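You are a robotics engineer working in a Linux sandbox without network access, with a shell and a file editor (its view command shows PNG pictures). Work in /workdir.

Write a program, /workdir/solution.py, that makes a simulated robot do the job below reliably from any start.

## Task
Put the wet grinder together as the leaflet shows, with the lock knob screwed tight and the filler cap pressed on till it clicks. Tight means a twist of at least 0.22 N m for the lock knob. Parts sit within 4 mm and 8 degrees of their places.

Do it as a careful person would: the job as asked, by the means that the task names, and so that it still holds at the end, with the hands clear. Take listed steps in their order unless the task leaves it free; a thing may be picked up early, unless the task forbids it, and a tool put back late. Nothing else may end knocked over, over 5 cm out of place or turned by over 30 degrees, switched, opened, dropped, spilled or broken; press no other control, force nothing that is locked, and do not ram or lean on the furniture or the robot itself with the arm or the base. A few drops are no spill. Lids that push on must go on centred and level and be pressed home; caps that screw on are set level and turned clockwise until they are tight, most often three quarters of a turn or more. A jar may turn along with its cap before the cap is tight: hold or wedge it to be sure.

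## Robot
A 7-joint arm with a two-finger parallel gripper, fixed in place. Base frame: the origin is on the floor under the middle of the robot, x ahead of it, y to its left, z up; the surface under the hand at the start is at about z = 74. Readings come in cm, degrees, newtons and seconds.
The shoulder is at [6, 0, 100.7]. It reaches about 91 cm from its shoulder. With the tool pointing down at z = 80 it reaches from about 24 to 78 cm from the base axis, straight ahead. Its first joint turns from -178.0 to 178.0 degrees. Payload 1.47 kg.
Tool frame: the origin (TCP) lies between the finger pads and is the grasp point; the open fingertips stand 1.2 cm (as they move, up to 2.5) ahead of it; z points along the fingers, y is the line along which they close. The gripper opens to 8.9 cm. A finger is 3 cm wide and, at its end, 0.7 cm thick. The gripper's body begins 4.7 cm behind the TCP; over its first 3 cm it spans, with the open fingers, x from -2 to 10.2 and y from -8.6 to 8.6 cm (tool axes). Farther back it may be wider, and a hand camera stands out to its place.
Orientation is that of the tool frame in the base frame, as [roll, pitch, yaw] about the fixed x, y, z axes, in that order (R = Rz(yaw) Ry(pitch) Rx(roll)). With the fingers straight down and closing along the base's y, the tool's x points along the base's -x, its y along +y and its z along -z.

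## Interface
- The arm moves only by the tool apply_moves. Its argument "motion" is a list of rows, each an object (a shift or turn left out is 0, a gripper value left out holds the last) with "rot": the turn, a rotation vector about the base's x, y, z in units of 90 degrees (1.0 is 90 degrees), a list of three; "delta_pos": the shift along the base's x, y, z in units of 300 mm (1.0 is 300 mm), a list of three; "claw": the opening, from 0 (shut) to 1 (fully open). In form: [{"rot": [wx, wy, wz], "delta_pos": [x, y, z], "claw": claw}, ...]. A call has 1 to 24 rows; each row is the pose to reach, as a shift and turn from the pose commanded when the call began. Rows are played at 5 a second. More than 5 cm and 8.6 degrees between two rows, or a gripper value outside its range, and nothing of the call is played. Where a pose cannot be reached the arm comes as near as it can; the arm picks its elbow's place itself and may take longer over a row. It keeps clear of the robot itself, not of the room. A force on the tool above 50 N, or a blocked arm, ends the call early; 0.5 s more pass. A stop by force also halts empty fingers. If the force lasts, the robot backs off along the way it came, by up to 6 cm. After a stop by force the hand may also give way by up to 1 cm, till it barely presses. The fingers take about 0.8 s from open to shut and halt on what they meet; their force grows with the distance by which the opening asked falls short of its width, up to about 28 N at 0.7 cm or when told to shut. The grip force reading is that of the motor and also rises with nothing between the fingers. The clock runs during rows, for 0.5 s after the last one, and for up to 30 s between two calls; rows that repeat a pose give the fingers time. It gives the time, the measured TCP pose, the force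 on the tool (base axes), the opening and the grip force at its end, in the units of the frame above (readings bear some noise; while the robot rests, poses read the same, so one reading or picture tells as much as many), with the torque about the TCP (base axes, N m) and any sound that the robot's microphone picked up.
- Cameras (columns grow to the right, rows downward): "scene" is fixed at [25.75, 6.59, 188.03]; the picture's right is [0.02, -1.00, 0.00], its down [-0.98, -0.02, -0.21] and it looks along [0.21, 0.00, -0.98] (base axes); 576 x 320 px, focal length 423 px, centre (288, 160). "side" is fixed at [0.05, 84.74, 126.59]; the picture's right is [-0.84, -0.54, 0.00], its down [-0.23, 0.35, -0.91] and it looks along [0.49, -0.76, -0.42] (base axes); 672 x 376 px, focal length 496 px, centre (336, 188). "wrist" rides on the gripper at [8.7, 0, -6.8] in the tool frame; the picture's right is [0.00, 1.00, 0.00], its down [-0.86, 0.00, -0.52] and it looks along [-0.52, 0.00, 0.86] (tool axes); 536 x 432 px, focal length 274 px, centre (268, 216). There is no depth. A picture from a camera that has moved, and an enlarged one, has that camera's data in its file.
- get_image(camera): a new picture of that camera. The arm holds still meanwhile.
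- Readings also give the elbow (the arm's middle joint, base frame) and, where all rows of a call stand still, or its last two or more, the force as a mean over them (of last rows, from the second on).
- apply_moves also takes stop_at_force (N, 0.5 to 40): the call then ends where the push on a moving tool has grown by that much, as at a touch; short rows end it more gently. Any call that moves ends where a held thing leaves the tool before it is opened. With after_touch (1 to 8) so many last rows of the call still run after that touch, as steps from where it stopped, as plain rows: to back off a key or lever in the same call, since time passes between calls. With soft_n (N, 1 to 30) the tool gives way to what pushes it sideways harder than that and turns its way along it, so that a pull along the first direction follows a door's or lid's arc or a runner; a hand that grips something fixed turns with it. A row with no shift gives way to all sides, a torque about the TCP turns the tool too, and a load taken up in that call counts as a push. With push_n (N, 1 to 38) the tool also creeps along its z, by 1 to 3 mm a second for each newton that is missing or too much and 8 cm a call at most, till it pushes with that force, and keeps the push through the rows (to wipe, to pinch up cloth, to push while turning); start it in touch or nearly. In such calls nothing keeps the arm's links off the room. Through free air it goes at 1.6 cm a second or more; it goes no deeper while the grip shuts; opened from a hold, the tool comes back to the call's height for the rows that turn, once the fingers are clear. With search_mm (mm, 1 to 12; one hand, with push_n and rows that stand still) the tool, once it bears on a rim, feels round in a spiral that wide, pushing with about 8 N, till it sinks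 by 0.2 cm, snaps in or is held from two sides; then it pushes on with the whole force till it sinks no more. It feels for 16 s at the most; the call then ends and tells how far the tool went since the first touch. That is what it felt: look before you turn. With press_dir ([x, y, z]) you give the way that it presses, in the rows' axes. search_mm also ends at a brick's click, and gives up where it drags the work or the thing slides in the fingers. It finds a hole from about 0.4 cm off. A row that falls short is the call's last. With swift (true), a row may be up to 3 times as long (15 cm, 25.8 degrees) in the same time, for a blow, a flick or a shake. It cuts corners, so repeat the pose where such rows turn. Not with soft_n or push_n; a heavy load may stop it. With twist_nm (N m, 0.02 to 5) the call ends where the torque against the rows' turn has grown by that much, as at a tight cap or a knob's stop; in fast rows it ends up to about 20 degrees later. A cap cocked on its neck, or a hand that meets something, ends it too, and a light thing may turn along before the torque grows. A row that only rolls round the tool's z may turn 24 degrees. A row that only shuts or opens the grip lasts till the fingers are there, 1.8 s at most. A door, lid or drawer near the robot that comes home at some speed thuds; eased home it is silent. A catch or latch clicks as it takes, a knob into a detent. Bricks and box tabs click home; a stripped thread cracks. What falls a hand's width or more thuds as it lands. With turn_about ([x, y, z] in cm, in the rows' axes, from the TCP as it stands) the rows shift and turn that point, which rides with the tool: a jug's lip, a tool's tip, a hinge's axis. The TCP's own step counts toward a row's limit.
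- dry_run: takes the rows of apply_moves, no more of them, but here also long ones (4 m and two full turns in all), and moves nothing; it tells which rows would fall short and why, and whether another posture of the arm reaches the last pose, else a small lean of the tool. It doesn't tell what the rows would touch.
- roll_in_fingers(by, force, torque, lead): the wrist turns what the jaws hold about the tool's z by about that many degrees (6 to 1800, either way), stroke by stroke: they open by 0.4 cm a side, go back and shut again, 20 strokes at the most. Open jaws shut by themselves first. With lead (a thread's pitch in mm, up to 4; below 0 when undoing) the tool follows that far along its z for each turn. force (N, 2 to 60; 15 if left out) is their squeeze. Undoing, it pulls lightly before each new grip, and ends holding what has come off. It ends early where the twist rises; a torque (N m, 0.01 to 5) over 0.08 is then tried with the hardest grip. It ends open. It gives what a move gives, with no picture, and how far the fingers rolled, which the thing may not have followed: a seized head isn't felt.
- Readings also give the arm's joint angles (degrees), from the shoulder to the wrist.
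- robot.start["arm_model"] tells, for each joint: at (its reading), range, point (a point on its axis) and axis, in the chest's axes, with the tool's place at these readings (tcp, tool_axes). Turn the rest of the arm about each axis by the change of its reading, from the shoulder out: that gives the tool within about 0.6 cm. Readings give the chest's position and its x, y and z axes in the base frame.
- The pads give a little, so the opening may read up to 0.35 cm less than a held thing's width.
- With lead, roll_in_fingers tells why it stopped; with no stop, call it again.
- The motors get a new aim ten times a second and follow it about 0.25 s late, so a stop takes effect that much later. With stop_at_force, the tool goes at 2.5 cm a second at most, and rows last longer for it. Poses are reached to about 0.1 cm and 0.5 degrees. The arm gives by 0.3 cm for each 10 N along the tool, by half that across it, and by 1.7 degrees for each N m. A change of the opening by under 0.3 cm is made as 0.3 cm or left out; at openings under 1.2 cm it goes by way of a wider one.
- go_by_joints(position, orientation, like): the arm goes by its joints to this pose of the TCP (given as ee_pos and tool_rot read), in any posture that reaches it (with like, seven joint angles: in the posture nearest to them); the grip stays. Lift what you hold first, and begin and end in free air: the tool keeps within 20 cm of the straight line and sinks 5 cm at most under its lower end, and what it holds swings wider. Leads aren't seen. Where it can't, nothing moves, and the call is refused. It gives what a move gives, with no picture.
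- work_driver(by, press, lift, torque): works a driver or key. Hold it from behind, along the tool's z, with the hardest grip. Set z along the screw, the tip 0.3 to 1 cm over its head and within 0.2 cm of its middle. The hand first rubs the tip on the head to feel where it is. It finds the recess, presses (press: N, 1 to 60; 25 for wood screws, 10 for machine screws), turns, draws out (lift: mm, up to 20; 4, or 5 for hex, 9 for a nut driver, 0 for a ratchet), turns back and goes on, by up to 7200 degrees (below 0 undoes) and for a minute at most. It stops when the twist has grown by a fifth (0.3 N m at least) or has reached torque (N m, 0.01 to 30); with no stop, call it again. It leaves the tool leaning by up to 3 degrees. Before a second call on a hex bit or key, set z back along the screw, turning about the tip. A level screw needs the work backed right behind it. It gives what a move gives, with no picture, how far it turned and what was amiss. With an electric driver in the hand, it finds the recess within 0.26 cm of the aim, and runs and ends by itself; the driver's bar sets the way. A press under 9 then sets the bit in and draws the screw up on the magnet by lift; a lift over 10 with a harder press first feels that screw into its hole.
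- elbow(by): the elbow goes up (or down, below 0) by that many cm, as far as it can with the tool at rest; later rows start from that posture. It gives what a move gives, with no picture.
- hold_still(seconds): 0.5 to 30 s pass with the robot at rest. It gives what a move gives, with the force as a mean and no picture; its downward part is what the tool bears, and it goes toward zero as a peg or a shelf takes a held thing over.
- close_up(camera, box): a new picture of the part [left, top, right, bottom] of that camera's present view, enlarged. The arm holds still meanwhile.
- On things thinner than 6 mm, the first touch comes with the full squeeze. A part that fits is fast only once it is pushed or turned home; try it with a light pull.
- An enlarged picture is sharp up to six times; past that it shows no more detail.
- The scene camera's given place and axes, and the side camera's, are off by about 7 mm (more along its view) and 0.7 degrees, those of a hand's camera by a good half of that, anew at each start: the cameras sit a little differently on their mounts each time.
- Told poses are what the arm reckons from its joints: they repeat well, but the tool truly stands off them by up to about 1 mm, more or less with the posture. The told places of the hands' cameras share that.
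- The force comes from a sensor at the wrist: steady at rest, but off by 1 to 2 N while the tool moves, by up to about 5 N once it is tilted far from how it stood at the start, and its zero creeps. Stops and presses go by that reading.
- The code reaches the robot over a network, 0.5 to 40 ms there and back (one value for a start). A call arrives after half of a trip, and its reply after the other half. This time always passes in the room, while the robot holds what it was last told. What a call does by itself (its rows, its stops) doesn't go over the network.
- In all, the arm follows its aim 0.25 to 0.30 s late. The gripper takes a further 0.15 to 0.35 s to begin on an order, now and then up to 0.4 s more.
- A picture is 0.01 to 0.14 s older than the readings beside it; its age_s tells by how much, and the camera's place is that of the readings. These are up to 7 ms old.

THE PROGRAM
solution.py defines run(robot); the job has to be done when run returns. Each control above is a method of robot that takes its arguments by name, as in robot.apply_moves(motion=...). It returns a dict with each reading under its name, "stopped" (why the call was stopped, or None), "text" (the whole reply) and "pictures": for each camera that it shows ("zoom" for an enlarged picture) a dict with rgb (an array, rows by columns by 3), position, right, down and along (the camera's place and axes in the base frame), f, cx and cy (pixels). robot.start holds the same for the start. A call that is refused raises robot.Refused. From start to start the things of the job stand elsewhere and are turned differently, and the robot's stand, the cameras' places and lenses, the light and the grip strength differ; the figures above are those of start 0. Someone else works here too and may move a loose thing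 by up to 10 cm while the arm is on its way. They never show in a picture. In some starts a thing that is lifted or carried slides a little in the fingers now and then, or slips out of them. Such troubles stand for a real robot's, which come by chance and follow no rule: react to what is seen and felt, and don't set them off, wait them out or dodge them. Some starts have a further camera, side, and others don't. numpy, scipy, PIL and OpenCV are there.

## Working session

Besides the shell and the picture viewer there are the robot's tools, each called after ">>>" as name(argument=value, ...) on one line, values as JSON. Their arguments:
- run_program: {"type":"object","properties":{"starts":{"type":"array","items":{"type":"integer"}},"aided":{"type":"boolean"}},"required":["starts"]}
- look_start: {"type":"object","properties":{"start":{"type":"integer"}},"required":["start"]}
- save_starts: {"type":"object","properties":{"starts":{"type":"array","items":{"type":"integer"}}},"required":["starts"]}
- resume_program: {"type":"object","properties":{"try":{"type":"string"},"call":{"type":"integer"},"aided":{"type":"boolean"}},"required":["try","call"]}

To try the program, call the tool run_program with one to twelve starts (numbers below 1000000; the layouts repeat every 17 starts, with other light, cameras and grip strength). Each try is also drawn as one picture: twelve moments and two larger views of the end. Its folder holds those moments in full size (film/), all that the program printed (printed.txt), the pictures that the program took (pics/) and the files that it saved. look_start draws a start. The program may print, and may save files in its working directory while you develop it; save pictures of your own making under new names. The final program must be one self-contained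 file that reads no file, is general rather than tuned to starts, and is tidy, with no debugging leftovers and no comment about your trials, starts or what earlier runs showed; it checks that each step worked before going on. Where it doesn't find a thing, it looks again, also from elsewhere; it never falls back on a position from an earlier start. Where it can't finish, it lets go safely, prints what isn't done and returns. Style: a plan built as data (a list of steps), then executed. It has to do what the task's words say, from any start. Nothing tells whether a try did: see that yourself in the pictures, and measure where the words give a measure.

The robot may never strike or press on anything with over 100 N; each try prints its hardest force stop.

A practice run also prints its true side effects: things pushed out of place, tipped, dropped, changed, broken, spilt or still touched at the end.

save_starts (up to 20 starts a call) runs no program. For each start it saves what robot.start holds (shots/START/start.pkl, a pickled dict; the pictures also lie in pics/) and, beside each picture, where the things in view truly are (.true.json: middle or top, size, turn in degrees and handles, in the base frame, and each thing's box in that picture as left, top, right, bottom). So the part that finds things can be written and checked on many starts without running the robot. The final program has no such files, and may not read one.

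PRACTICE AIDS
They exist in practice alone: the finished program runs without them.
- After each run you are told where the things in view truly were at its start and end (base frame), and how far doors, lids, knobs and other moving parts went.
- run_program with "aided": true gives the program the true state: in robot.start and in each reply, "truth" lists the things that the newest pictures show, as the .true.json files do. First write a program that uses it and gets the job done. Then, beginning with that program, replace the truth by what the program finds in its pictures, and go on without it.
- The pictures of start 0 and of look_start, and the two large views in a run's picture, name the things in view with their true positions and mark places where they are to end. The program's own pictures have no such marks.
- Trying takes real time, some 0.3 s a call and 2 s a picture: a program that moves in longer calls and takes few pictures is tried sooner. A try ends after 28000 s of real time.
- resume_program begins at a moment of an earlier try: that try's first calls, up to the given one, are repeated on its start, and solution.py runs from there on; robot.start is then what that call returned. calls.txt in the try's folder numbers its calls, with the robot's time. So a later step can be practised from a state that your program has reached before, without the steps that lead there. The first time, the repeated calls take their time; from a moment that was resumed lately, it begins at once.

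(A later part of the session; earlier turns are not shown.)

```bash
cd /workdir; cat dev/src/e_bench.py
```

```text
# ---------------------------------------------------------------- the bench: what stands where

@dataclass(eq=False)
class Thing:
    name: str
    kind: Kind
    pose: Optional[np.ndarray] = None       # where it was last seen
    seated: bool = False
    disturbed: bool = False                 # it no longer lies as it was laid out

    @property
    def place(self):
        return self.pose[:3, 3]

    @property
    def guises(self):
        """The kinds as which it is sought: a stone that has gone astray may have toppled."""
        return STONES if self.kind in STONES and self.pose is not None else (self.kind,)


LARGE, STONES = (TRAY, GRINDER, DRUM, LID), (STONE, FLAT_STONE)
FOOT = SHOULDER * (1, 1, 0) + TABLE * UP

# Turn of the hand, pitch, and where the spindle's tip then stands in the camera's frame.
CALIBRATION_VIEWS = [(0, 0, (0, 0, 16)), (60, -30, (-8, 0, 14)), (120, 0, (0, 0, 16)), (0, -25, (0, -8, 22)),
                     (-60, -30, (8, 0, 14)), (-120, 0, (0, 2.5, 15)), (0, 20, (0, -7, 14)), (0, 0, (0, -6, 13))]


def at_ease(angle):
    """A tool pose high above everything, toward a bearing."""
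    return hand(SHOULDER + 35 * direction(angle) + 17 * UP, angle + 180, -15)


def wide_lookouts(angle):
    """Places from which to look for a large thing: each a point, a height, a radius and a heading."""
    return [(FOOT + far * direction(angle + a), 48, 45, None)
            for far, a in ((50, 5), (55, 25), (45, -20), (45, 50), (60, 0), (65, 35), (50, -50), (55, 75))]


class Bench:
    def __init__(self, robot, parts):
        self.robot, self.arm, self.table = robot, Arm(robot), TABLE
        self.tray, self.grinder, self.parts = Thing('tray', TRAY), Thing('grinder', GRINDER), parts
        self.spindle = Thing('spindle', STUD)
        self.clearing = Thing('clearing', FLAT_STONE)       # a spot of open table
        self.posts, self.mistaken, self.vacated = [], [], None
        self.load, self.held = None, None       # the part in the fingers and its pose in the tool's frame

    # Moving about.

    def heights(self, margin, without=None):
        solids = [mapped(thing.pose, solid) for thing in self.known(self.load, without) for solid in thing.kind.solids]
        solids += [mapped(post, WIPER_POST) for post in self.posts if not without or apart(post, without.pose) > 1]
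        if self.tray.pose is not None:
            solids += [mapped(self.tray.pose, solid) for solid in (TRAY_FLOOR, *LEAFLET)]
        return HeightMap(solids, margin, self.table)

    def level(self, kind, places):
        """How high the origin of a loose thing is when it stands at these places."""
        if kind in (TRAY, GRINDER) or self.spindle.pose is None:
            return kind.height + self.table
        solids = [mapped(self.tray.pose, TRAY_FLOOR), *(mapped(self.grinder.pose, s) for s in GRINDER.solids[:2])]
        solids += [mapped(drum.pose, DRUM.solids[1]) for drum in self.parts if drum.kind is DRUM and drum.seated]
        return kind.height + HeightMap(solids, 0, self.table).under(places)

    def bulk(self):
        """Points on the hand and on what it holds, in the tool's frame."""
        points = [HAND_POINTS, finger_points(self.arm.opening, 1.0)]
        return np.vstack(points + [mapped(self.held, solid) for solid in (self.load.kind.solids if self.load else [])])

    def route(self, goal):
        """The poses by which to go up, across and down to a goal: the lowest way clear of everything."""
        start, bulk = self.arm.tool, self.bulk()
        spare = 0.8 if reachable(start, 0.8) else 4.0

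        def ascent(pose, level):
            """The poses by which to rise from a pose to a level, drawing in where the arm is too short."""
            top = lifted(pose, max(0.0, level - pose[2, 3]))
            straight = drawn_in = top
            while stretch(straight)[0] > FULL_STRETCH and straight[2, 3] > pose[2, 3] + 0.5:
                straight = lifted(straight, -0.5)
            for _ in range(40):
                if stretch(drawn_in)[0] < FULL_STRETCH:
                    break
                drawn_in = shifted(drawn_in, -direction(bearing(top[:3, 3])))
            return [straight, drawn_in]

        def free(first, last):
            at, turn = blend(first, last)
            if apart(first, last) < 0.01 and turn < 0.1:
                return True
            shares = np.linspace(0, 1, int(max(distance(first, last), turn / 4)) + 2)
            return all(reachable(pose, spare) and room.gap(pose, bulk) > margin for pose in map(at, shares))

        for margin in np.array([1, 0.5, 0.2]) * (self.load.kind if self.load else Kind).berth:
            room = self.heights(margin)
            for level in np.arange(min(start[2, 3], goal[2, 3]), 126.0, 1.5):
                route = [start, *ascent(start, level), *ascent(goal, level)[::-1], goal]
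                if all(free(*leg) for leg in zip(route, route[1:])):
                    return [last for first, last in zip(route, route[1:]) if not np.allclose(first, last, atol=1e-3)]
        raise Trouble('there is no clear way for the hand')

    def travel(self, goal, speed=3.5):
        for pose in self.route(goal):
            self.arm.move(pose, speed)

    def sighting(self, point, tool, sight):
        """The tool pose, turned like this one, from which a point stands at sight in the camera's frame."""
        return shifted(tool, point - mapped(tool @ self.arm.lens, sight))

    def look_down(self, point, height, facing=None):
        """Bring the camera over a point, if possible with the picture's top or bottom toward facing."""
        room, bulk, options = self.heights(2.0), self.bulk(), []
        easy = bearing(point) + 180
        headings = [(abs(turn) / 40, easy + turn) for turn in range(-120, 121, 30)]
        headings += [] if facing is None else [(-6, facing), (-6, facing + 180)]
        for (cost, heading), pitch, rise, back in product(headings, (-18, -28), (0, 4, 8, 14), (0, 5, 10, 20)):
            eye = point + (height + rise) * UP - back * direction(bearing(point))
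            cost += rise + 1.5 * back + (pitch if height > 40 else -pitch) / 10
            options.append((cost, self.sighting(eye, hand(eye, heading, pitch), 0 * UP)))
        for _, tool in sorted(options, key=lambda option: option[0]):
            if comfortable(tool) and room.gap(tool, bulk) > 2.0:
                return self.travel(tool)
        raise Trouble('there is no place to look from')

    # Finding things.

    def candidates(self, view, kind, around, span, known=()):
        """The likeliest (merit, pose) pairs for a thing of this kind in a view."""
        places, found, large = grid(around, span, kind.step), [], kind in LARGE
        places[:, 2] = self.level(kind, places)
        for other in known:
            if not large and other.kind not in LARGE:
                places = places[norm((places - other.place)[:, :2], axis=1) > 1.8]
        turns = [frame(yaw=a) for a in np.arange(0, kind.period or 1, 4 if large else 8)]
        for _, pose in search(view, kind, turns, places, kind.step, True, 4 if large else 6):
            for start in [pose, *(pose @ twin for twin in kind.twins)]:
                if large:
                    fitted, merit, _ = fit([view], kind, start, (1, 1, 1, 0, 0, 5 * bool(kind.period)), 2 * kind.step)
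                else:
                    fitted, merit = refind(view, kind, start, 5 * kind.step, kind.slack, 9)
                    merit *= 1.0 if (abs(inv(self.tray.pose) @ fitted)[:2, 3] < (21, 10)).all() else 0.75
                merit *= likeness(view, kind, fitted, coloured=kind is STONE)
                found.append((merit, lifted(fitted, (pose - fitted)[2, 3])))
        return found

    def known(self, *without):
        return [thing for thing in (self.tray, self.grinder, *self.parts)
                if thing.pose is not None and thing not in without]

    def vacant(self, kind, pose, others):
        """Whether a thing of this kind could stand at a pose, given where the others are."""
        if any(other is kind and distance(pose, wrong) < 1.8 for other, wrong in self.mistaken):
            return False
        if kind in (DRUM, LID):
            return all(apart(pose, other.pose) > (18 if other.kind in (DRUM, LID) else 10)
                       for other in others if other.kind in LARGE and not other.seated)
        return kind in LARGE or all(distance(pose, other.pose) > 1.8 for other in others if other.kind not in LARGE)

    def identify(self, view, things, around, span):
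        """Give each of these things the best free match that the view has; gives those that got none."""
        offers = [(merit, pose, kind) for kind in dict.fromkeys(kind for thing in things for kind in thing.guises)
                  for merit, pose in self.candidates(view, kind, around, span, self.known(*things))
                  if merit > kind.least]
        missing = list(things)
        for _, pose, kind in sorted(offers, key=lambda offer: (offer[2] in (DRUM, LID, SPRING), -offer[0])):
            thing = next((thing for thing in missing if kind in thing.guises), None)
            if thing and self.vacant(kind, pose, self.known(*missing)):
                thing.disturbed |= thing.pose is not None and (kind is FLAT_STONE or apart(pose, thing.pose) > 1.5)
                thing.kind, thing.pose = kind, pose
                missing.remove(thing)
        return missing

    def find(self, things, lookouts):
        """Look down from one place after another till all these things are found."""
        for point, height, radius, facing in lookouts:
            with suppress(Trouble):
                self.look_down(point, height, facing)
            things = self.identify(self.arm.look(point, radius), things, point, 1.3 * radius)
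            if not things:
                return
        raise Trouble('not found: ' + ', '.join(thing.name for thing in things))

    def find_tray(self, lookouts):
        """The tray's x is made to point away from the robot, toward the leaflet."""
        self.find([self.tray], lookouts)
        if self.tray.pose[:3, 0] @ direction(bearing(self.tray.place)) < 0:
            self.tray.pose = self.tray.pose @ frame(yaw=180)

    def survey(self):
        """Take up an easy posture, find everything, and learn how the camera sits on the hand."""
        picture = self.robot.get_image(camera='scene')['pictures']['scene']
        view = View(picture, camera_of(picture))
        shown = [offer for kind in (GRINDER, TRAY) for offer in sorted(
            self.candidates(view, kind, FOOT, 75), key=lambda offer: -offer[0])[:1] if offer[0] > 0.1]
        angle = bearing(shown[0][1][:3, 3]) if shown else 0.0
        self.arm.unwind(at_ease(angle))
        self.find([self.grinder], wide_lookouts(angle))
        angle = bearing(self.grinder.place)
        self.find_tray(wide_lookouts(angle - 20))
        self.find([part for part in self.parts if part.kind in LARGE], wide_lookouts(angle))
        self.calibrate()
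        self.find_tray([(self.tray.place, 46, 36, yaw_of(self.tray.pose) + 90)] + wide_lookouts(angle - 20))
        self.find([part for part in self.parts if part.kind not in LARGE], self.lookouts())
        self.posts = [lifted(part.pose, self.table - part.place[2]) for part in self.parts if part.kind is WIPER]
        self.vacated = next(lifted(part.pose, self.table - part.place[2]) for part in self.parts if part.kind is DRUM)

    def choose_clearing(self, part):
        """Of the table that the drum has left free, the spot farthest from everything but this part."""
        spots = [shifted(self.vacated, 4 * direction(angle)) for angle in range(0, 360, 45)]
        self.clearing.pose = max(spots, key=lambda spot: min(apart(spot, other.pose) for other in self.known(part)))

    def lookouts(self):
        """Places from which to look for a small part: over the tray, then round about it."""
        across, tray = yaw_of(self.tray.pose) + 90, self.tray.pose
        return ([(self.tray.place, 35, 23, across)]
                + [(mapped(tray, (x, 0, 0)), 28, 14, facing) for facing in (across, None) for x in (-12, 11)]
                + [(mapped(tray, (x, y, 0)), 27, 20, None) for x, y in product((0, -16, 13), (-14, 14))])

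    def calibrate(self):
        """Look at the spindle's tip from all sides: that tells its place and the camera's mount."""
        arm = self.arm
        for _ in range(3):
            self.find([self.grinder], [(mapped(self.grinder.pose, (3, y, 0)), 45, 30, None) for y in (0, 8, -8)])
            tip, views, seeds = self.grinder.pose @ frame(STUD.height * UP), [], []
            for turn, pitch, sight in CALIBRATION_VIEWS:
                tool = hand(0 * UP, bearing(tip[:3, 3]) + 180 + turn, pitch)
                tools = [self.sighting(tip[:3, 3], tool, np.multiply(sight, near)) for near in (1, 0.92, 0.84)]
                for tool in list(filter(comfortable, tools))[:1]:
                    with suppress(Trouble):
                        self.travel(tool)
                    view = arm.look(tip[:3, 3], STUD.size)
                    seed, quality = refind(view, STUD, tip, 1.2, (0.3, 0.3, 0.1, 0, 0, 0))
                    if quality > 0.6:
                        views, seeds = views + [view], seeds + [seed]
                        tip = np.mean(seeds, 0)
            if len(views) >= 5:
                tip, quality, mount = fit(views, STUD, tip, (1, 1, 1, 0, 0, 0), 0.15, (0.4,) * 3 + (0.5,) * 3, seeds)
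                if quality > 0.4:
                    arm.lens, self.table = arm.lens @ mount, tip[2, 3] - STUD.height
                    self.spindle.pose, self.grinder.pose = tip, tip @ frame(-STUD.height * UP)
                    return
        raise Trouble('the spindle could not be measured')

    def track(self, view, around):
        """Notice loose parts that are no longer where they were; gives those not found again."""
        astray = []
        for part in self.parts:
            if not part.seated and part.pose is not None and view.shows(part.place[None])[0]:
                pose, quality = refind(view, part.kind, part.pose, 0.5, part.kind.slack)
                if quality * likeness(view, part.kind, pose) < 0.12:
                    astray.append(part)
        return self.identify(view, astray, around, 22) if astray else []

    def in_drum(self, pose):
        return any(part.kind is DRUM and part.seated and apart(pose, part.pose) < 10 for part in self.parts)

    def grounded(self, kind, pose):
        """The pose, kept at a height that the surface under it allows."""
        level = self.level(kind, pose[:3, 3])
        if kind.perch and self.in_drum(pose):
            return lifted(pose, level - kind.perch - pose[2, 3])
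        return lifted(pose, np.clip(pose[2, 3], level - kind.perch - 0.15, level + 0.15) - pose[2, 3])

    def locate(self, part):
        """Measure a loose part from straight above; gives the close picture of it."""
        self.mistaken = []
        for _ in range(6):
            above = part.place
            elsewhere = wide_lookouts(bearing(self.grinder.place)) if part.kind in LARGE else self.lookouts()
            with suppress(Trouble):
                self.look_down(above, 19)
            if part in self.track(self.arm.look(), above):
                self.find([part], [(above, 36, 28, None)] + elsewhere)
            if norm(part.place - above) > 2.5:
                continue
            view, kind = self.arm.look(part.place, part.kind.size), part.kind
            starts = [part.pose, *(part.pose @ twin for twin in kind.twins)]
            for span in (0.8, 2.0):
                pose, quality = max((refind(view, kind, start, span, kind.slack, 6) for start in starts),
                                    key=lambda found: found[1] * likeness(view, kind, found[0]))
                if quality > 0.55:
                    part.pose = self.grounded(kind, pose)
                    return view
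            self.mistaken.append((kind, part.pose))
            self.find([part], elsewhere)
        raise Trouble('it could not be measured')
```

```bash
cd /workdir; cat dev/src/f_work.py dev/src/g_run.py
```

```text
# ---------------------------------------------------------------- the plan

PARTS = {'drive ring': RING, 'drum': DRUM, 'nylon washer': WASHER, 'roller holder': HOLDER,
         'first stone': STONE, 'second stone': STONE, 'first wiper': WIPER, 'second wiper': WIPER,
         'pressure plate': PLATE, 'spring': SPRING, 'lock knob': KNOB, 'lid': LID, 'filler cap': CAP}


@dataclass(frozen=True)
class Step:
    action: str                 # the method of Fitter that does it
    part: str
    guide: str = ''             # the thing from which the seat is measured
    seats: tuple = ()           # poses of the part in the guide's frame; any free one will do
    entry: float = 0.0          # the part first meets the others this far above its seat
    guard: float = 4.0          # the force, in N, that counts as a touch
    play: float = 0.4           # a touch this far above the seat counts as home
    grips: tuple = ()           # in place of the kind's own
    detour: Optional['Step'] = None     # where to set the part down first if there is little room to grip it


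def on_axis(height, yaw=0.0):
    return (frame(height * UP, yaw),)


def either_side(angle, radius, height):
    return tuple(frame(yaw=a) @ frame((radius, 0, height)) for a in (angle, angle + 180))


def tipped(angle, y=0.0):
    """The drum rolled about a point of its underside, in its own frame."""
    return frame((0, y, -DRUM.height), roll=angle) @ frame((0, -y, DRUM.height))


# Screwing the knob down drags the holder a little clockwise, so it is set ahead by that much.
HOLDER_SEATS = on_axis(-4.9, 3.0)
RING_ASIDE = Step('place', 'drive ring', 'spindle', (frame((0, -7.0, -14.7)),), grips=leaning(0.95, 1.0))

# A stone has small flats round it: set down on one, it does not roll off and turn the holder.  Its cradle holds it
# on an edge between two flats.  A disturbed stone is first stood in the open, where it comes to rest on a flat;
# one that has toppled is laid there, taken aslant and turned through a right angle.
HALF_FLAT = 6.0
STONE_SEATS = tuple(seat @ frame(roll=side * HALF_FLAT) for seat in either_side(90, 5.75, -4.1) for side in (-1, 1))
STAND_ASIDE = Step('place', 'stone', 'clearing', tuple(frame(3.8 * UP, yaw) for yaw in range(0, 360, 30)))
LAY_ASIDE = Step('place', 'stone', 'clearing', on_axis(4.3))
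STAND_UP = Step('place', 'stone', 'clearing', tuple(frame(3.8 * UP, pitch=pitch) for pitch in (-90, 90)),
                grips=(Grip(3.0, -48, -0.7), Grip(2.9, -56, -0.8)))

PLAN = [
    Step('survey', 'bench'),
    Step('place', 'drive ring', 'spindle', on_axis(-14.7), 15.9, detour=RING_ASIDE),
    Step('place', 'drum', 'spindle', on_axis(-6.25), 14.7, guard=8.0),
    Step('place', 'nylon washer', 'spindle', on_axis(-5.8), 6.3),
    Step('place', 'roller holder', 'spindle', HOLDER_SEATS, 10.8),
    Step('align', 'roller holder', 'spindle', HOLDER_SEATS, grips=(Grip(0.75),)),
    Step('place', 'first stone', 'roller holder', STONE_SEATS, 6.2),
    Step('place', 'second stone', 'roller holder', STONE_SEATS, 6.2),
    Step('place', 'first wiper', 'roller holder', either_side(0, 3.6, -1.0), 3.9, guard=6.0, play=0.2),
    Step('place', 'second wiper', 'roller holder', either_side(0, 3.6, -1.0), 3.9, guard=6.0, play=0.2),
    Step('place', 'pressure plate', 'spindle', on_axis(-3.2), 4.9),
    Step('place', 'spring', 'spindle', on_axis(-1.4), 3.2),
    Step('place', 'lock knob', 'spindle', on_axis(1.66), 0.7, guard=3.0, play=0.3),
    Step('tighten', 'lock knob', 'spindle', on_axis(0.85), 0.8, grips=(Grip(1.5),)),
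    Step('place', 'lid', 'spindle', on_axis(3.2), 1.5),
    Step('place', 'filler cap', 'lid', on_axis(0.3), 1.1, guard=12.0),
    Step('press', 'filler cap', 'lid', on_axis(0.3), guard=16.0),
]

TIGHT = 0.32            # N m
THREAD_LEAD = 0.125
STROKE = 240.0
FIRM_GRIP = 24.5        # N; enough to carry the drum upright
DRUM_LEAN = 24.0
RUB = 0.2
LEEWAY = 0.35           # how far from its seat a part may be seen
HUB_DEPTH = 0.18        # what looks like the washer but lies deeper than this is the drum's bare hub
IN_PLACE = (0.3, 0.3, 0.05, 0, 0, 4)        # the slack of a part whose height is known
SEATED = (0.1, 0.1, 0.4, 1, 1, 4)
ON_SHAFT = (0.03, 0.03, 0.4, 0.3, 0.3, 0)
IN_HAND = (0.1, 0.1, 0.1, 2, 2, 2)          # the slack of a part between the fingers
SLIDING = (0.02, 0.02, 0.5, 0.3, 0.3, 0.3)  # of one that may have slid down
SHIFTING = (0.1, 0.1, 0.3, 0.5, 0.5, 0.5)   # or sideways too
SWINGING = (0.1, 0.1, 0.3, 3, 3, 2)         # and of one that may also have turned
HEAVY = (DRUM, *STONES, LID)


# ---------------------------------------------------------------- doing a step

class Fitter:
    def __init__(self, robot):
        self.things = {name: Thing(name, kind) for name, kind in PARTS.items()}
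        self.bench = Bench(robot, list(self.things.values()))
        self.arm = self.bench.arm
        self.things.update(spindle=self.bench.spindle, clearing=self.bench.clearing)
        self.as_seen = None     # how the camera saw the held part when the fingers had just shut

    def next_part(self, step):
        """Of two like parts, the one nearer the grinder goes first, while its choice of seats is free."""
        return min((part for part in self.bench.parts if PARTS[step.part] in part.guises and not part.seated),
                   key=lambda part: distance(part.pose, self.bench.grinder.pose))

    def choose(self, step, part):
        """The handiest way: its cost, the turn by which the part is taken, the grip, and the seat."""
        bench, kind, guide = self.bench, part.kind, self.things[step.guide].pose
        tight, roomy = bench.heights(0.15, part), bench.heights(0.5, part)
        fingers = np.vstack([finger_points(kind.width + more, 0.35) for more in (0.5, kind.gap)])

        def cost(tool, rise, retreat=0.0):
            if not (comfortable(tool) and reachable(lifted(tool @ frame(-retreat * UP), rise))):
                return np.inf
            if tight.gap(tool, fingers) < 0.05 or tight.gap(tool, HAND_POINTS) < 0.3:
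                return np.inf
            cramped = 1.5 * (roomy.gap(tool, fingers) < 0.05) + 5 * (roomy.gap(tool, HAND_POINTS) < 0.6)
            return abs(wrist_turn(tool)) / 100 + abs(tool[2, 1]) + cramped

        seats = [seat for seat in step.seats if not any(
            other.seated and other.kind is kind and distance(other.pose, guide @ seat) < 2 for other in bench.parts)]
        seats = [swung(seat, seat[:3, 3], yaw_of(turn) * UP) for seat in seats for turn in kind.alike()]
        grips, options = step.grips or kind.grips, []
        for grip in grips:
            tool = kind.tool(grip)
            taking, turn = min(((cost(part.pose @ turn @ tool, grip.depth + 3.5), turn) for turn in kind.alike()),
                               key=lambda option: option[0])
            placing, seat = min(((cost(guide @ seat @ tool, max(step.entry, 6.0), 3.0), seat) for seat in seats),
                                key=lambda option: option[0])
            awkward = abs(grip.pitch - grips[0].pitch) / 5 + 4 * (grip.depth < 0.5)
            options.append((taking + placing + awkward, turn, grip, seat))
        return min(options, key=lambda option: option[0])

    def confirm(self, part, top_view):
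        """Measure a part once more from where the hand waits above it."""
        view, kind = self.arm.look(part.place, part.kind.size), part.kind
        seen, quality = refind(view, kind, part.pose, 0.5, IN_PLACE, 3)
        pose = fit([top_view, view], kind, part.pose, kind.slack, 0.2, seeds=[part.pose, seen])[0]
        if quality < 0.45 or distance(pose, part.pose) > 0.6:
            raise Trouble('it is not where it was')
        part.pose = pose

    def pick(self, part, grip, top_view):
        bench, arm, kind, tool = self.bench, self.arm, part.kind, part.kind.tool(grip)
        above = grip.depth + (3.8 if kind is STONE else 0.0)
        arm.grip(kind.width + kind.gap)
        bench.travel(lifted(part.pose @ tool, above + 3.0))
        if not (kind is WASHER and bench.in_drum(part.pose)):       # there the spindle hides it
            self.confirm(part, top_view)
        goal = part.pose @ tool
        arm.creep(lifted(goal, above + 1.2), 0.6)
        arm.settle(lifted(goal, above + 0.4))
        if arm.creep(goal, 0.3, force=5) and distance(arm.tool, goal) > 0.3:
            raise Trouble('the fingers met something on the way down')
        arm.grip(0)
        part.disturbed = True
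        if abs(arm.opening - kind.width) > 0.35:
            raise Trouble('the fingers did not close on it')
        off = inv(arm.tool) @ goal
        bench.load, arm.holding, arm.sounds, arm.wary = part, arm.opening, '', False
        bench.held = nudge([off[0, 3], 0, off[2, 3], 0, turn_between(np.eye(4), off)[1], 0]) @ inv(tool)
        pose, quality, _ = fit([arm.look(part.place, kind.size)], kind, arm.tool @ bench.held, IN_HAND, 0.15)
        self.as_seen = inv(arm.tool) @ pose if quality > 0.4 else bench.held

    def check_hold(self, touched=False):
        """Allow for any slide of the part between the fingers: the simplest motion that explains the picture."""
        bench, tool, kind = self.bench, self.arm.tool, self.bench.load.kind
        before, across = tool @ self.as_seen, tool[:3, 1]
        place, rising = before[:3, 3], UP - across[2] * across
        view = self.arm.look(place, kind.size + 1.0)
        plumb = place + np.arange(-3.6 if kind is DRUM else -1.8, 0.31, 0.06)[:, None] * rising
        plane = (plumb[:, None] + np.arange(-0.6, 0.61, 0.06)[:, None] * tool[:3, 0]).reshape(-1, 3)
        motions = [(1.2, [0], plumb, SLIDING)]
        if kind.swings:
            motions.append((1.4, range(-30, 31, 2), plane, SWINGING))
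        elif touched or kind in HEAVY:
            motions.append((1.4, [0], plane, SHIFTING))
        guesses = [(1.0, before, IN_HAND), (1.1, before, SLIDING)]
        for handicap, angles, places, slack in motions:
            turns = [nudge([0, 0, 0, *angle * across]) @ shifted(before, -place) for angle in angles]
            guesses += [(handicap, start, slack) for _, start in search(view, kind, turns, places, 0.08)]
        best, now = 0.1, before
        for handicap, start, slack in guesses:
            pose, quality, _ = fit([view], kind, start, slack, 0.12)
            merit = quality * likeness(view, kind, pose) / handicap
            if quality > 0.4 and merit > best:
                best, now = merit, pose
        if distance(now, before) > 0.1 or kind.swings and norm(turn_between(before, now)) > 2.5:
            now = inv(tool) @ now
            bench.held, self.as_seen = now @ inv(self.as_seen) @ bench.held, now

    def overlook(self, thing, tool):
        """A close picture of a thing from above, with the hand turned as nearly like tool as it can be."""
        bench, room, bulk = self.bench, self.bench.heights(2.0), self.bench.bulk()
        for turn, far in product((0, 25, -25, 50, -50, 90, -90, 135, -135, 180), range(13, 28)):
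            lookout = bench.sighting(thing.place, frame(yaw=turn) @ tool, (0, -0.44 * far, 0.9 * far))
            if comfortable(lookout) and room.gap(lookout, bulk) > 2.0:
                bench.travel(lookout)
                break
        return self.arm.look(thing.place, thing.kind.size)

    def sight(self, guide, tool):
        """Measure the guide afresh, with the hand turned as it will be at the seat."""
        pose, quality = refind(self.overlook(guide, tool), guide.kind, guide.pose,
                               0.6, (0.3, 0.3, 0.01, 0, 0, 4 * (guide.kind is HOLDER)), 9)
        if quality < 0.5:
            raise Trouble(f'the {guide.name} is not where it was')
        guide.pose = pose

    def lift(self, part):
        """Take up the load; gives the angle by which it is tipped, which eases it for a weak grip."""
        arm, lean = self.arm, 0.0
        if part.kind is DRUM and arm.state['grasp_force'] < FIRM_GRIP:
            side = np.sign(mapped(inv(part.pose), self.bench.grinder.place)[1])
            lean, shares = side * DRUM_LEAN, (1 - np.cos(np.linspace(0, np.pi, 15)[1:])) / 2
            arm.play([part.pose @ tipped(lean * share, -10.2 * side) @ inv(part.pose) @ arm.aim for share in shares])
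        arm.move(lifted(arm.aim, 2.5), 0.6)
        return lean

    def carry(self, pose):
        """Bring the held part to a pose, looking at it before it passes over anything and at the end."""
        bench, speed = self.bench, 2.0 if self.bench.load.kind in HEAVY else 3.0
        for waypoint in bench.route(pose @ inv(bench.held))[:-1][:1]:
            self.arm.move(waypoint, speed)
            self.check_hold()
        bench.travel(pose @ inv(bench.held), speed)
        self.check_hold()

    def straighten(self, step, seat, lean):
        """Right the tipped drum as it goes over the stud, then let it rub on the shaft, which bears part of it."""
        depths = np.linspace(0.2, step.entry - 0.8, 24)
        path = [lifted(seat, step.entry - depth) @ frame((0, np.interp(depth, (6.3, 7.5), (0, RUB)), 0))
                @ tipped(np.interp(depth, (0, 4.4), (lean, 0))) @ inv(self.bench.held) for depth in depths]
        self.arm.play(path, stop_at_force=18)

    def lower(self, step, seat):
        """Go down till the part is home, feeling for the way where it catches."""
        arm, feels = self.arm, 0

        def short():
            return (arm.tool @ self.bench.held - seat)[2, 3]

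        for _ in range(9):
            before = short()
            arm.creep(lifted(arm.aim, -0.45 - before), 0.2, force=step.guard)
            if short() > step.play and before - short() < 0.1:
                self.check_hold(touched=True)
                if short() > step.play:
                    if feels == 2:
                        return False
                    arm.feel(10)
                    feels += 1
            if short() <= step.play:
                return True
        return False

    def insert(self, step, seat, lean=0.0):
        """Carry the held part over a seat and lower it; if it does not go home, draw it up again."""
        arm, over = self.arm, lifted(seat @ tipped(lean), step.entry)
        self.carry(lifted(over, 2.5))
        over = over @ inv(self.bench.held)
        arm.move(lifted(over, 1.3), 1.0)
        arm.settle(lifted(over, 0.4))
        if lean:
            self.straighten(step, seat, lean)
        home = self.lower(step, seat)
        if not home:
            arm.creep(lifted(arm.aim, 2.5 + (over - arm.aim)[2, 3]), 0.4)
        return home

    def release(self, part, pose):
        self.arm.grip(part.kind.width + part.kind.gap)
        self.bench.load, part.pose = None, pose
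        if part.kind is FLAT_STONE and abs(pose[2, 2]) < 0.5:
            part.kind, part.pose = STONE, frame(mapped(pose, -2.0 * UP), angle_of(-pose[:3, 2]))
        self.withdraw(3.0)

    def withdraw(self, height):
        if self.arm.creep(self.arm.aim @ frame((0, 0, -height)), 0.5, force=8):
            raise Trouble('the fingers caught on something')

    def sits(self, part):
        """Whether a part is seen where it should be, at a second look from above if need be."""
        def seen(view):
            if kind is WASHER and (part.pose - fit([view], kind, part.pose, ON_SHAFT, 0.35)[0])[2, 3] > HUB_DEPTH:
                return False
            pose, quality = refind(view, kind, part.pose, 0.5, SEATED, 30 if kind is KNOB else 6)
            return quality * likeness(view, kind, pose) > least and distance(pose, part.pose) < LEEWAY

        kind, least = part.kind, {STONE: 0.1, SPRING: 0.25, KNOB: 0.25}.get(part.kind, 0.17)
        return seen(self.arm.look(part.place, kind.size + 0.5)) or seen(self.overlook(part, self.arm.tool))

    def fell_home(self, step, part):
        """Whether a part that was last seen over a seat sits there now."""
        last_seen = part.pose
        for seat in step.seats:
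            part.pose = self.things[step.guide].pose @ seat
            if apart(part.pose, last_seen) < 3.0 and self.sits(part):
                return True
        part.pose = last_seen
        return False

    def next_leg(self, step, part):
        """The step itself, or what has to be done with the part before it."""
        def lies_at(leg):
            return apart(part.pose, self.things[leg.guide].pose @ leg.seats[0]) < 3.0

        if part.kind in STONES and part.disturbed:
            self.bench.choose_clearing(part)
            if part.kind is FLAT_STONE:
                return STAND_UP if lies_at(LAY_ASIDE) else LAY_ASIDE
            if not lies_at(STAND_ASIDE):
                return STAND_ASIDE
            part.pose = frame(part.place, yaw_of(part.pose), roll=HALF_FLAT)
        if step.detour and not lies_at(step.detour) and self.choose(step, part)[0] > 1.5:
            return step.detour
        return step

    def transfer(self, step, part, top_view):
        """Take a part from where it lies to a seat."""
        bench, arm, guide, kind = self.bench, self.arm, self.things[step.guide], part.kind
        cost, turn, grip, seat = self.choose(step, part)
        if cost == np.inf:
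            raise Trouble('there is no room to grip it')
        part.pose = part.pose @ turn
        self.pick(part, grip, top_view)
        lean = self.lift(part)
        for _ in range(3):
            if step.entry and kind not in (DRUM, LID):
                self.sight(guide, guide.pose @ seat @ inv(bench.held))
            if self.insert(step, guide.pose @ seat, lean):
                break
        else:
            raise Trouble('it does not go on')
        self.release(part, guide.pose @ seat)
        arm.move(lifted(arm.aim, grip.depth + 2.0 + 3.8 * (kind is STONE)))

    def fetch(self, step, part):
        """Bring a part to its seat, by as many legs as that takes, and see that it sits there."""
        for _ in range(5):
            top_view = self.bench.locate(part)
            leg = self.next_leg(step, part)
            self.transfer(leg, part, top_view)
            if leg is step:
                break
        if leg is not step or not self.sits(part):
            raise Trouble('it does not sit in its place')

    def reach_round(self, goal, opening):
        """Bring the open fingers down round a seated part."""
        self.arm.grip(opening)
        self.bench.travel(lifted(goal, 4.0))
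        self.arm.creep(lifted(goal, 2.3), 0.6)
        self.arm.settle(lifted(goal, 1.9))
        if self.arm.creep(goal, 0.3, force=5):
            raise Trouble('the fingers met something on the way down')

    # The actions of the plan.

    def survey(self, _):
        self.bench.survey()

    def place(self, step):
        part = self.next_part(step)
        if not self.fell_home(step, part):
            self.fetch(step, part)
        part.seated = True

    def align(self, step):
        """Turn the holder within its play on the spindle till its pegs lie along the grinder."""
        arm, holder, tool, opening = self.arm, self.things[step.part], HOLDER.tool(step.grips[0]), 4.3
        seat = min((self.things[step.guide].pose @ step.seats[0] @ turn for turn in HOLDER.alike()),
                   key=lambda pose: abs(wrist_turn(pose @ tool)))
        for tolerance in (1.2, 1.2, 2.0, 3.0):
            self.sight(holder, seat @ tool)
            error = wrap(2 * (yaw_of(seat) - yaw_of(holder.pose))) / 2
            if abs(error) < tolerance:
                return
            self.reach_round(seat @ frame(yaw=-error) @ tool, opening)
            arm.grip(0)
            arm.roll(error, 1.5, twist_nm=0.5)
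            arm.grip(opening)
            self.withdraw(3.0)
            holder.pose = seat
        raise Trouble('it does not stay in line')

    def tighten(self, step):
        """Turn the knob, stroke by stroke, till two strokes running end at the twist that is wanted."""
        arm, knob, stops = self.arm, self.things[step.part], 0
        seat, opening = self.things[step.guide].pose @ step.seats[0], KNOB.width + KNOB.gap
        wound = frame(seat[:3, 3], bearing(seat[:3, 3]) + 180 + STROKE / 2) @ KNOB.tool(step.grips[0])
        self.reach_round(lifted(wound, step.entry), opening)
        for _ in range(16):
            arm.grip(0)
            angle, step_angle = (-40, 2.5) if stops else (-STROKE, 15.5)
            stopped = arm.roll(angle, step_angle, THREAD_LEAD * -angle / 360, twist_nm=TIGHT)
            stops = stops + 1 if stopped and 'torque' in arm.state['stopped'] else 0
            arm.grip(opening)
            if stops == 2:
                knob.pose = frame(seat[:3, 3], yaw_of(arm.tool))
                self.withdraw(step.grips[0].depth + 5.0)
                if not self.sits(knob):
                    raise Trouble('it jams before it is down')
                return
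            arm.roll((yaw_of(wound) - yaw_of(arm.aim) + 20) % 360 - 20, 20)
        raise Trouble('the knob does not get tight')

    def press(self, step):
        """Press the cap with the fingertips if it has not clicked yet."""
        arm, cap = self.arm, self.things[step.part]
        if 'snap' in arm.sounds:
            return
        goal = hand(cap.place + fingertip(2.0) * UP, bearing(cap.place) + 180)
        arm.grip(2.0)
        self.bench.travel(lifted(goal, 3.0))
        arm.creep(lifted(goal, 0.8), 0.5)
        arm.creep(lifted(goal, -0.9), 0.1, force=step.guard)
        self.withdraw(5.0)
        if 'snap' not in arm.sounds:
            raise Trouble('it does not click')

    # When something goes wrong.

    def untwist(self):
        """Where the arm has wound itself up, take the easy posture again, high above everything."""
        arm, joints = self.arm, self.arm.state['joint angles']
        if abs(joints[2]) > 75 or abs(joints[4]) > 110:
            top = at_ease(bearing(arm.tool[:3, 3]))
            with suppress(Trouble):
                self.bench.travel(top)
            if arm.tool[2, 3] > TABLE + 30:
                arm.unwind(top)

    def recover(self):
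        """Get the hand free after a mishap, leaving the part where it can be taken again."""
        bench, arm, part = self.bench, self.arm, self.bench.load
        arm.wary = True
        if "near the robot's body" in (arm.state['stopped'] or ''):
            arm.call('elbow', by=-2)
        if part and arm.holding:
            self.untwist()
            self.check_hold(touched=True)
            if self.insert(Step('place', part.name, entry=3.0), part.pose):
                self.release(part, part.pose)
        elif part:
            pose = arm.tool @ bench.held
            self.release(part, frame((*pose[:2, 3], bench.level(part.kind, pose[:3, 3])), yaw_of(pose)))
        else:
            arm.grip(arm.opening + 1.0)
            self.withdraw(3.0)

    def free_hand(self):
        for _ in range(3):
            with suppress(Trouble):
                self.recover()
            if not self.bench.load:
                return
        raise Trouble('the part in the hand cannot be put down')

    def carry_out(self, step):
        for _ in range(5):
            try:
                self.untwist()
                return getattr(self, step.action)(step)
            except Trouble as trouble:
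                print(f'{step.action} {step.part}: {trouble}')
                self.free_hand()
        raise Trouble(f'could not {step.action} the {step.part}')

    def stand_clear(self):
        """Let go of anything still held, on whatever lies below it, and draw the hand back."""
        arm = self.arm
        if self.bench.load:
            with suppress(Trouble):
                arm.creep(lifted(arm.aim, TABLE - arm.aim[2, 3]), 0.5, force=4)
            self.release(self.bench.load, arm.tool @ self.bench.held)
        self.bench.travel(at_ease(bearing(arm.tool[:3, 3])))


def run(robot):
    fitter, undone = Fitter(robot), list(PLAN)
    try:
        while undone:
            fitter.carry_out(undone[0])
            undone.pop(0)
    except Trouble as trouble:
        print(f'Giving up: {trouble}.  Not done: ' + ', '.join(f'{step.action} {step.part}' for step in undone))
    try:
        fitter.stand_clear()
    except Trouble as trouble:
        print(f'The hand could not be drawn back: {trouble}')
```

```bash
cd /workdir/dev; cat ld.py; cat t36.py; cat resume.py; cat dbg.py; cat lg.sh; cat sm.py; cat pm.py; ls; ls ..; ls ../runs 2>/dev/null | tail -30
```

```text
import sys,glob,pickle,os
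sys.path.insert(0,'/workdir/dev')
from core import *
import core
np.set_printoptions(precision=2, suppress=True, linewidth=220)
def rundir(r):
    a,_,b=str(r).partition(':'); return glob.glob('/workdir/runs/%03d_start%s'%(int(a),b or '*'))[0]
def V(r,i):
    d,m,t,o=pickle.load(open(rundir(r)+'/v%03d.pkl'%i,'rb')); d['rgb']=cv2.imdecode(d['jpg'],1); v=View(d,m,t,o); v.id=i; return v
def fits(r):
    f=open(rundir(r)+'/fits.pkl','rb'); L=[]
    while True:
        try: L.append(pickle.load(f))
        except EOFError: return L
def overlay(v,items,W=300,text=''):
    im=v.rgb[:,:,::-1].astype(np.uint8).copy(); s=W/im.shape[1]; im=cv2.resize(im,(W,int(W*432/536)),interpolation=cv2.INTER_AREA); sc=np.array(im.shape[1::-1])/v.size
    for kind,pose,col in items:
        o=v.outline(kind,pose); P=mapped(pose,o[:,:3])
        for u,w in ((v.project(P)+.5)*sc-.5)[v.shows(P)]: cv2.circle(im,(int(u*16),int(w*16)),14,col,-1,cv2.LINE_AA,4)
    cv2.putText(im,text,(3,14),0,0.45,(0,255,255),1); return im
def sheet(l,n=6,out='/workdir/dev/m1.png'):
    while len(l)%n: l.append(np.zeros_like(l[0]))
    cv2.imwrite(out,np.vstack([np.hstack(l[i:i+n]) for i in range(0,len(l),n)]))
def show(p): return '%s y%.1f t%.1f'%(p[:3,3],yaw_of(p),np.degrees(np.arccos(min(1,abs(p[2,2])))))
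class FakeRobot:
    def __init__(s,start=0): s.start=pickle.load(open('/workdir/shots/%d/start.pkl'%start,'rb'))
def fitter(r,k):
    S=pickle.load(open(rundir(r)+'/state%02d.pkl'%k,'rb')); f=Fitter(FakeRobot()); b=f.bench
    b.arm.lens,b.posts,b.table=S['lens'],S['posts'],S['table']
    for t in (*b.parts,b.tray,b.grinder,b.spindle): t.pose,t.seated=S['things'][t.name]
    return f
from ld import *
import json
from PIL import Image
d='/workdir/runs/071_start154/pics/'
def pic(n):
    j=json.load(open(d+n+'.json')); j['rgb']=np.array(Image.open(d+n+'.png').convert('RGB')); return j
j=pic('000_wrist'); print({k:v for k,v in j.items() if k!='rgb'})
S=pickle.load(open('/workdir/shots/0/start.pkl','rb')); a=Arm(FakeRobot()); lens=a.lens
ims=[]
for n in ('281_zoom','288_zoom','293_zoom','317_zoom','324_zoom','329_zoom','335_zoom','339_zoom','342_zoom','349_zoom','353_zoom'):
    j=pic(n); cam=camera_of(j); tool=cam@inv(lens); v=View(j,cam,tool,1.4)
    g=WIPER.grips[0] if int(n[:3])>300 else WIPER.grips[1]
    best=None
    for g in WIPER.grips[:2]:
        before=tool@inv(WIPER.tool(g)); place=before[:3,3]; across=tool[:3,1]
        plane=(place+np.arange(-2.5,1.5,0.06)[:,None,None]*UP+np.arange(-2.5,2.5,0.06)[None,:,None]*tool[:3,0]).reshape(-1,3)
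        turns=[nudge([0,0,0,*an*across])@shifted(before,-place) for an in range(-70,71,3)]
        for s,p in search(v,WIPER,turns,plane,0.1):
            p,q,_=fit([v],WIPER,p,(0.2,0.2,0.3,3,3,2),0.15); m=q*likeness(v,WIPER,p)
            if best is None or m>best[0]: best=(m,p,before)
    m,p,before=best; rel=inv(before)@p
    print(n,'tool',tool[:3,3],Rotation.from_matrix(tool[:3,:3]).as_euler('xyz',degrees=True),'merit %.2f'%m,'shift',rel[:3,3],'turn',turn_between(np.eye(4),rel))
    ims.append(overlay(v,[(WIPER,p,(0,255,0))],400,n))
sheet(ims,4)
import sys,glob,re,subprocess
r,k=sys.argv[1],int(sys.argv[2]); a,_,b=r.partition(':'); d=glob.glob('/workdir/runs/%03d_start%s'%(int(a),b or '*'))[0]
n=int(re.search(r'STEP %d .* robot calls (\d+)'%k,open(d+'/log.txt').read()).group(1))
import os
base=int(open(d+'/base.txt').read()) if os.path.exists(d+'/base.txt') else 0
n+=base
open('/workdir/dev/x_res.py','w').write("""
_DIR='%s'; _S=pickle.load(open(_DIR+'/state%02d.pkl','rb')); _K=%d; open('base.txt','w').write('%d')
_ai=Arm.__init__
def ai(self,robot):
    st=dict(robot.start); st['pictures']=robot.get_image(camera='wrist')['pictures']
    if 'ee_pos' not in st: st.update({k:v for k,v in robot.hold_still(seconds=0.5).items() if k!='pictures'})
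    robot.start=st; _ai(self,robot)
Arm.__init__=ai
def sv(self):
    self.arm.lens,self.posts,self.table=_S['lens'],[p if len(p)==4 else frame((*p.mean(0)[:2],74)) for p in _S['posts']],_S['table']
    for t in (*self.parts,self.tray,self.grinder,self.spindle): t.pose,t.seated=_S['things'][t.name]
    self.vacated=_S.get('vacated')
Bench.survey=sv
_STOP=%s
"""%(d,k,k,n,os.environ.get("STOP",99)))
subprocess.run(['python','/workdir/dev/build.py','dbg.py','x_res.py']+sys.argv[3:])
print(d[9:],n, open(d+'/calls.txt').read().count('\n'))
import pickle, time, traceback
np.set_printoptions(precision=2, suppress=True, linewidth=220)
LOG=open('log.txt','w',buffering=1); COUNT=[0]; TRUTH={}
def log(*a): print(*a,file=LOG)
_vinit=View.__init__
def _init(self,picture,mount,tool=None,opening=0.0):
    _vinit(self,picture,mount,tool,opening); COUNT[0]+=1; self.id=COUNT[0]
    d={k:v for k,v in picture.items() if k!='rgb'}; d['jpg']=cv2.imencode('.jpg',picture['rgb'],[1,95])[1]
    pickle.dump((d,mount,tool,opening),open('v%03d.pkl'%self.id,'wb'))
View.__init__=_init
NAMES={id(v):k for k,v in list(globals().items()) if isinstance(v,Kind)}
_lk=likeness
def likeness(view,kind,pose,coloured=False):
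    r=_lk(view,kind,pose,coloured); LK[0]=r; return r
LK=[0]
FITS=open('fits.pkl','wb')
def show(p): return '%s y%.1f t%.1f'%(p[:3,3],yaw_of(p),np.degrees(np.arccos(min(1,abs(p[2,2])))))
_fit=fit
def fit(views,kind,pose,*a,**k):
    r=_fit(views,kind,pose,*a,**k); n=NAMES.get(id(kind),'?')
    log('   fit',n,[v.id for v in views],show(r[0]),'d',(r[0]-pose)[:3,3],'q%.2f'%r[1])
    pickle.dump((n,[v.id for v in views],pose,r),FITS); FITS.flush()
    return r
_call=Arm.call; NCALL=[0]
def call(self,control,aim=None,**k):
    NCALL[0]+=1
    try: return _call(self,control,aim,**k)
    finally:
        r=self.state; extra=[l for l in r['text'].split('\n') if not l.startswith(('time_s','ee_pos','tool_rot','force:','moment','width','grasp_f','joint','elbow','chest'))]
        log('  ',r['time_s'],control[:5],len(k.get('motion',[])),{a:b for a,b in k.items() if a not in('motion','like','position','orientation')} or '',r['ee_pos'],r['tool_rot'],'F',r['force'],'M',r['moment'],'w',r['width'],r['grasp_force'],'J',np.round(r['joint angles']).astype(int)[[2,4,6]],' '.join(extra)[:200])
Arm.call=call
def traced(cls,name):
    f=getattr(cls,name)
    def g(self,*a,**k):
        log('>',name,*[getattr(x,'part',None) or getattr(x,'name','') for x in a if isinstance(x,(Step,Thing))],'calls',NCALL[0],'views',COUNT[0])
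        h0=self.bench.held if name=='check_hold' else None
        try: r=f(self,*a,**k)
        except Trouble as e: log('!',name,e,'lk %.2f'%LK[0]); raise
        if name=='sits': log('  SEEN',r,'lk %.2f'%LK[0])
        if name=='choose': log('  chose',round(r[0],2),yaw_of(r[1]).round(),r[2],yaw_of(r[3]).round())
        if name=='check_hold' and self.bench.held is not h0: log('  SLIDE',self.bench.load.name,(self.bench.held-h0)[:3,3],turn_between(h0,self.bench.held))
        if name=='pick':
            b=self.bench
            log('  HELD',b.load.name,name,b.held[:3,3],'seen-held',None if self.as_seen is None else ((self.as_seen-b.held)[:3,3],turn_between(b.held,self.as_seen)))
        if name=='see_held' and r is not None and len(a)>1: log('  SLIDE',self.bench.load.name,(r-a[0])[:3,3],turn_between(a[0],r))
        if name=='calibrate': log('  mount',self.arm.lens[:3,3],self.spindle.place)
        return r
    setattr(cls,name,g)
_carry=Fitter.carry_out
def carry_out(self,step):
    b=self.bench; k=PLAN.index(step)-1
    if k<0: return _carry(self,step)
    if k<globals().get('_K',0): return
    if k>globals().get('_STOP',99): raise Trouble('stop')
    pickle.dump(dict(things={n:(t.pose,t.seated) for n,t in {**self.things,'tray':b.tray,'grinder':b.grinder}.items()},lens=b.arm.lens,posts=b.posts,table=b.table,vacated=b.vacated),open('state%02d.pkl'%k,'wb'))
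    log('STEP',k,step.action,step.part,'robot calls',RC[0])
    return _carry(self,step)
Fitter.carry_out=carry_out
RC=[0]
class Counting:
    def __init__(s,r): s._r=r
    def __getattr__(s,n):
        f=getattr(s._r,n)
        if n in('start','Refused'): return f
        def g(**k): RC[0]+=1; return f(**k)
        return g
for n in 'recover transfer choose pick check_hold sight lift straighten lower align tighten press release sits'.split(): traced(Fitter,n)
for n in 'survey calibrate locate find'.split(): traced(Bench,n)
_run=run
def run(robot):
    try: _run(Counting(robot))
    except Exception: traceback.print_exc(file=LOG); print(traceback.format_exc()[-400:])
#!/bin/bash
d=$(ls -d /workdir/runs/$(printf %03d ${1%%:*})_start$([[ $1 == *:* ]] && echo ${1##*:} || echo "*")); 
sed -n "/$2/,/$3/p" $d/log.txt | awk -v all=$4 '/^>/{sec=$2} /^[!S]|SLIDE|HELD|SEEN|chose|^> (recover|align|tighten|press)/{print;next} /^>/{if(all)print;next} /   fit/{if(sec!="locate"&&sec!="find"&&(all||sec!="check_hold"))print;next} {if(all||sec=="lower"||sec=="align"||sec=="press"||/push_n|stopped/||(sec=="pick"&&/mean force/&&$0!~/ 0\.[0-9] J/))print}' | sed -e 's/ mean force: \[[^]]*\]//' -e 's/; the commanded.*//' -e 's/the force on the tool changed by as much as was asked/FORCE/' -e "s/'stop_at_force'/sf/" -e "s/'search_mm.*-1\]//" -e 's/, /,/g' -e 's/ calls.*//' -e 's/apply //' -e 's/array//g' -e 's/ J \[[^]]*\]//' -e 's/  */ /g' | cut -c1-200
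import sys,glob,re
for d in sorted(glob.glob('/workdir/runs/%03d_*'%int(sys.argv[1])),key=lambda d:int(d.split('start')[1])):
    t=open(d+'/log.txt').read(); out=[]; g=re.findall(r'w [1-9][\d.]+ (2\d\.\d)',t)
    for sec in t.split('STEP ')[1:]:
        k=sec.split()[0]; s=''
        for m in re.finditer(r'SLIDE [a-z ]+\[([^\]]*)\] \[([^\]]*)\]',sec):
            v=[float(x) for x in m.group(1).split()]; a=[float(x) for x in m.group(2).split()]
            s+=' s%.1f/%.0f'%(sum(x*x for x in v)**.5,sum(x*x for x in a)**.5)
        s+=' feel'*sec.count('push_n')
        if sec.count('> lower')>1: s+=' lowerx%d'%sec.count('> lower')
        if 'SEEN False' in sec: s+=' UNSEEN'
        if 'thud' in sec: s+=' thud'
        if 'out of reach' in sec: s+=' REACH'
        if sec.count('> find'): s+=' find'
        if sec.split()[1]=='align': s+=' '+'>'.join(re.findall(r'fit HOLDER.* y(-?[\d.]+)',sec))
        if s: out.append(k+':'+s)
    print(d.split('_')[1],'g',g[0] if g else '','|',' ;'.join(out))
import sys,glob
from PIL import Image, ImageDraw
d=glob.glob('/workdir/runs/%03d_start%s'%tuple(map(int,sys.argv[1].split(':'))))[0]; a,b=int(sys.argv[2]),int(sys.argv[3]); W=int(sys.argv[4]) if len(sys.argv)>4 else 320
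fs=[f for f in sorted(glob.glob(d+'/pics/*.png')) if a<=int(f.split('/')[-1][:3])<=b]
H=W*432//536; c=1600//W; n=len(fs); im=Image.new('RGB',(W*c,H*((n+c-1)//c)))
for k,f in enumerate(fs):
    t=Image.open(f).convert('RGB').resize((W,H)); ImageDraw.Draw(t).text((3,3),f.split('/')[-1],fill='yellow'); im.paste(t,(k%c*W,k//c*H))
im.save('/workdir/dev/m1.png'); print(n)
P0.pkl
build.py
cal0.py
chk.py
clean_068.py
clean_071.py
core.py
dbg.py
ed.py
geo.py
holds.py
lay.py
ld.py
leaf.png
leaf_a.png
leaf_b.png
lg.sh
lib0.py
lib1.py
lib2.py
m1.png
m1.py
m2.png
m2.py
m3.png
m3.py
m4.py
m5.py
m6.py
merit.py
mont.py
o1.txt
ov.py
p1.py
p2.py
p3.py
p4.py
p5.py
p6.py
plan17.py
pm.py
resume.py
sheet.py
sheet.txt
sheet_scene.png
sheet_side.png
sheet_wrist.png
sm.py
src
src_038
src_045
src_049
src_050
src_051
src_052
src_053
src_055
src_057
src_058
src_064
src_071
t1.py
t10.py
t11.py
t12.py
t13.py
t14.py
t15.py
t16.py
t17.py
t18.py
t19.py
t2.py
t20.py
t21.py
t22.py
t23.py
t24.py
t25.py
t26.py
t27.py
t28.py
t29.py
t3.py
t30.py
t31.pkl
t31.py
t32.py
t33.py
t34.py
t35.py
t36.py
t4.py
t5.py
t6.py
t7.py
t8.py
t9.py
vis0.py
x1.py
x_al.py
x_back.py
x_drop.py
x_res.py
x_resit.py
x_topple.py
x_tr.py
x_w.py
dev
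pics
runs
shots
solution.py
start0
068_start138
068_start139
068_start140
068_start141
068_start142
068_start143
069_start130
069_start132
069_start136
069_start138
069_start139
069_start141
070_start130
070_start133
070_start134
070_start138
070_start139
070_start141
071_start144
071_start145
071_start146
071_start147
071_start148
071_start149
071_start150
071_start151
071_start152
071_start153
071_start154
071_start155
```

```bash
cd /workdir/dev; df -h /workdir | tail -1; python pm.py 71:154 310 345 400; sed -n 305,345p ../runs/071_start154/calls.txt | cut -c1-230
```

```text
/dev/vda        252G  9.7G   72G  12% /
8
305 569.4 s apply_moves
306 569.4 s close_up
307 571.0 s apply_moves
308 571.0 s close_up
309 572.8 s apply_moves
310 574.1 s apply_moves
311 576.1 s apply_moves
312 576.1 s close_up
313 577.8 s apply_moves
314 578.8 s apply_moves
315 579.7 s apply_moves
316 585.1 s apply_moves
317 586.4 s apply_moves
318 588.4 s apply_moves
319 589.7 s apply_moves
320 589.8 s close_up
321 591.4 s apply_moves
322 591.4 s close_up
323 592.6 s apply_moves
324 594.6 s apply_moves
325 594.6 s close_up
326 596.6 s apply_moves
327 596.7 s close_up
328 599.5 s apply_moves
329 599.5 s get_image
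330 599.6 s close_up
331 610.8 s apply_moves
332 610.8 s close_up
333 618.9 s apply_moves
334 618.9 s close_up
335 628.9 s apply_moves
336 628.9 s close_up
337 639.3 s apply_moves
338 639.3 s close_up
339 647.7 s apply_moves
340 647.8 s close_up
341 655.7 s apply_moves
342 655.7 s close_up
343 666.2 s apply_moves
344 666.2 s close_up
345 677.7 s apply_moves
```

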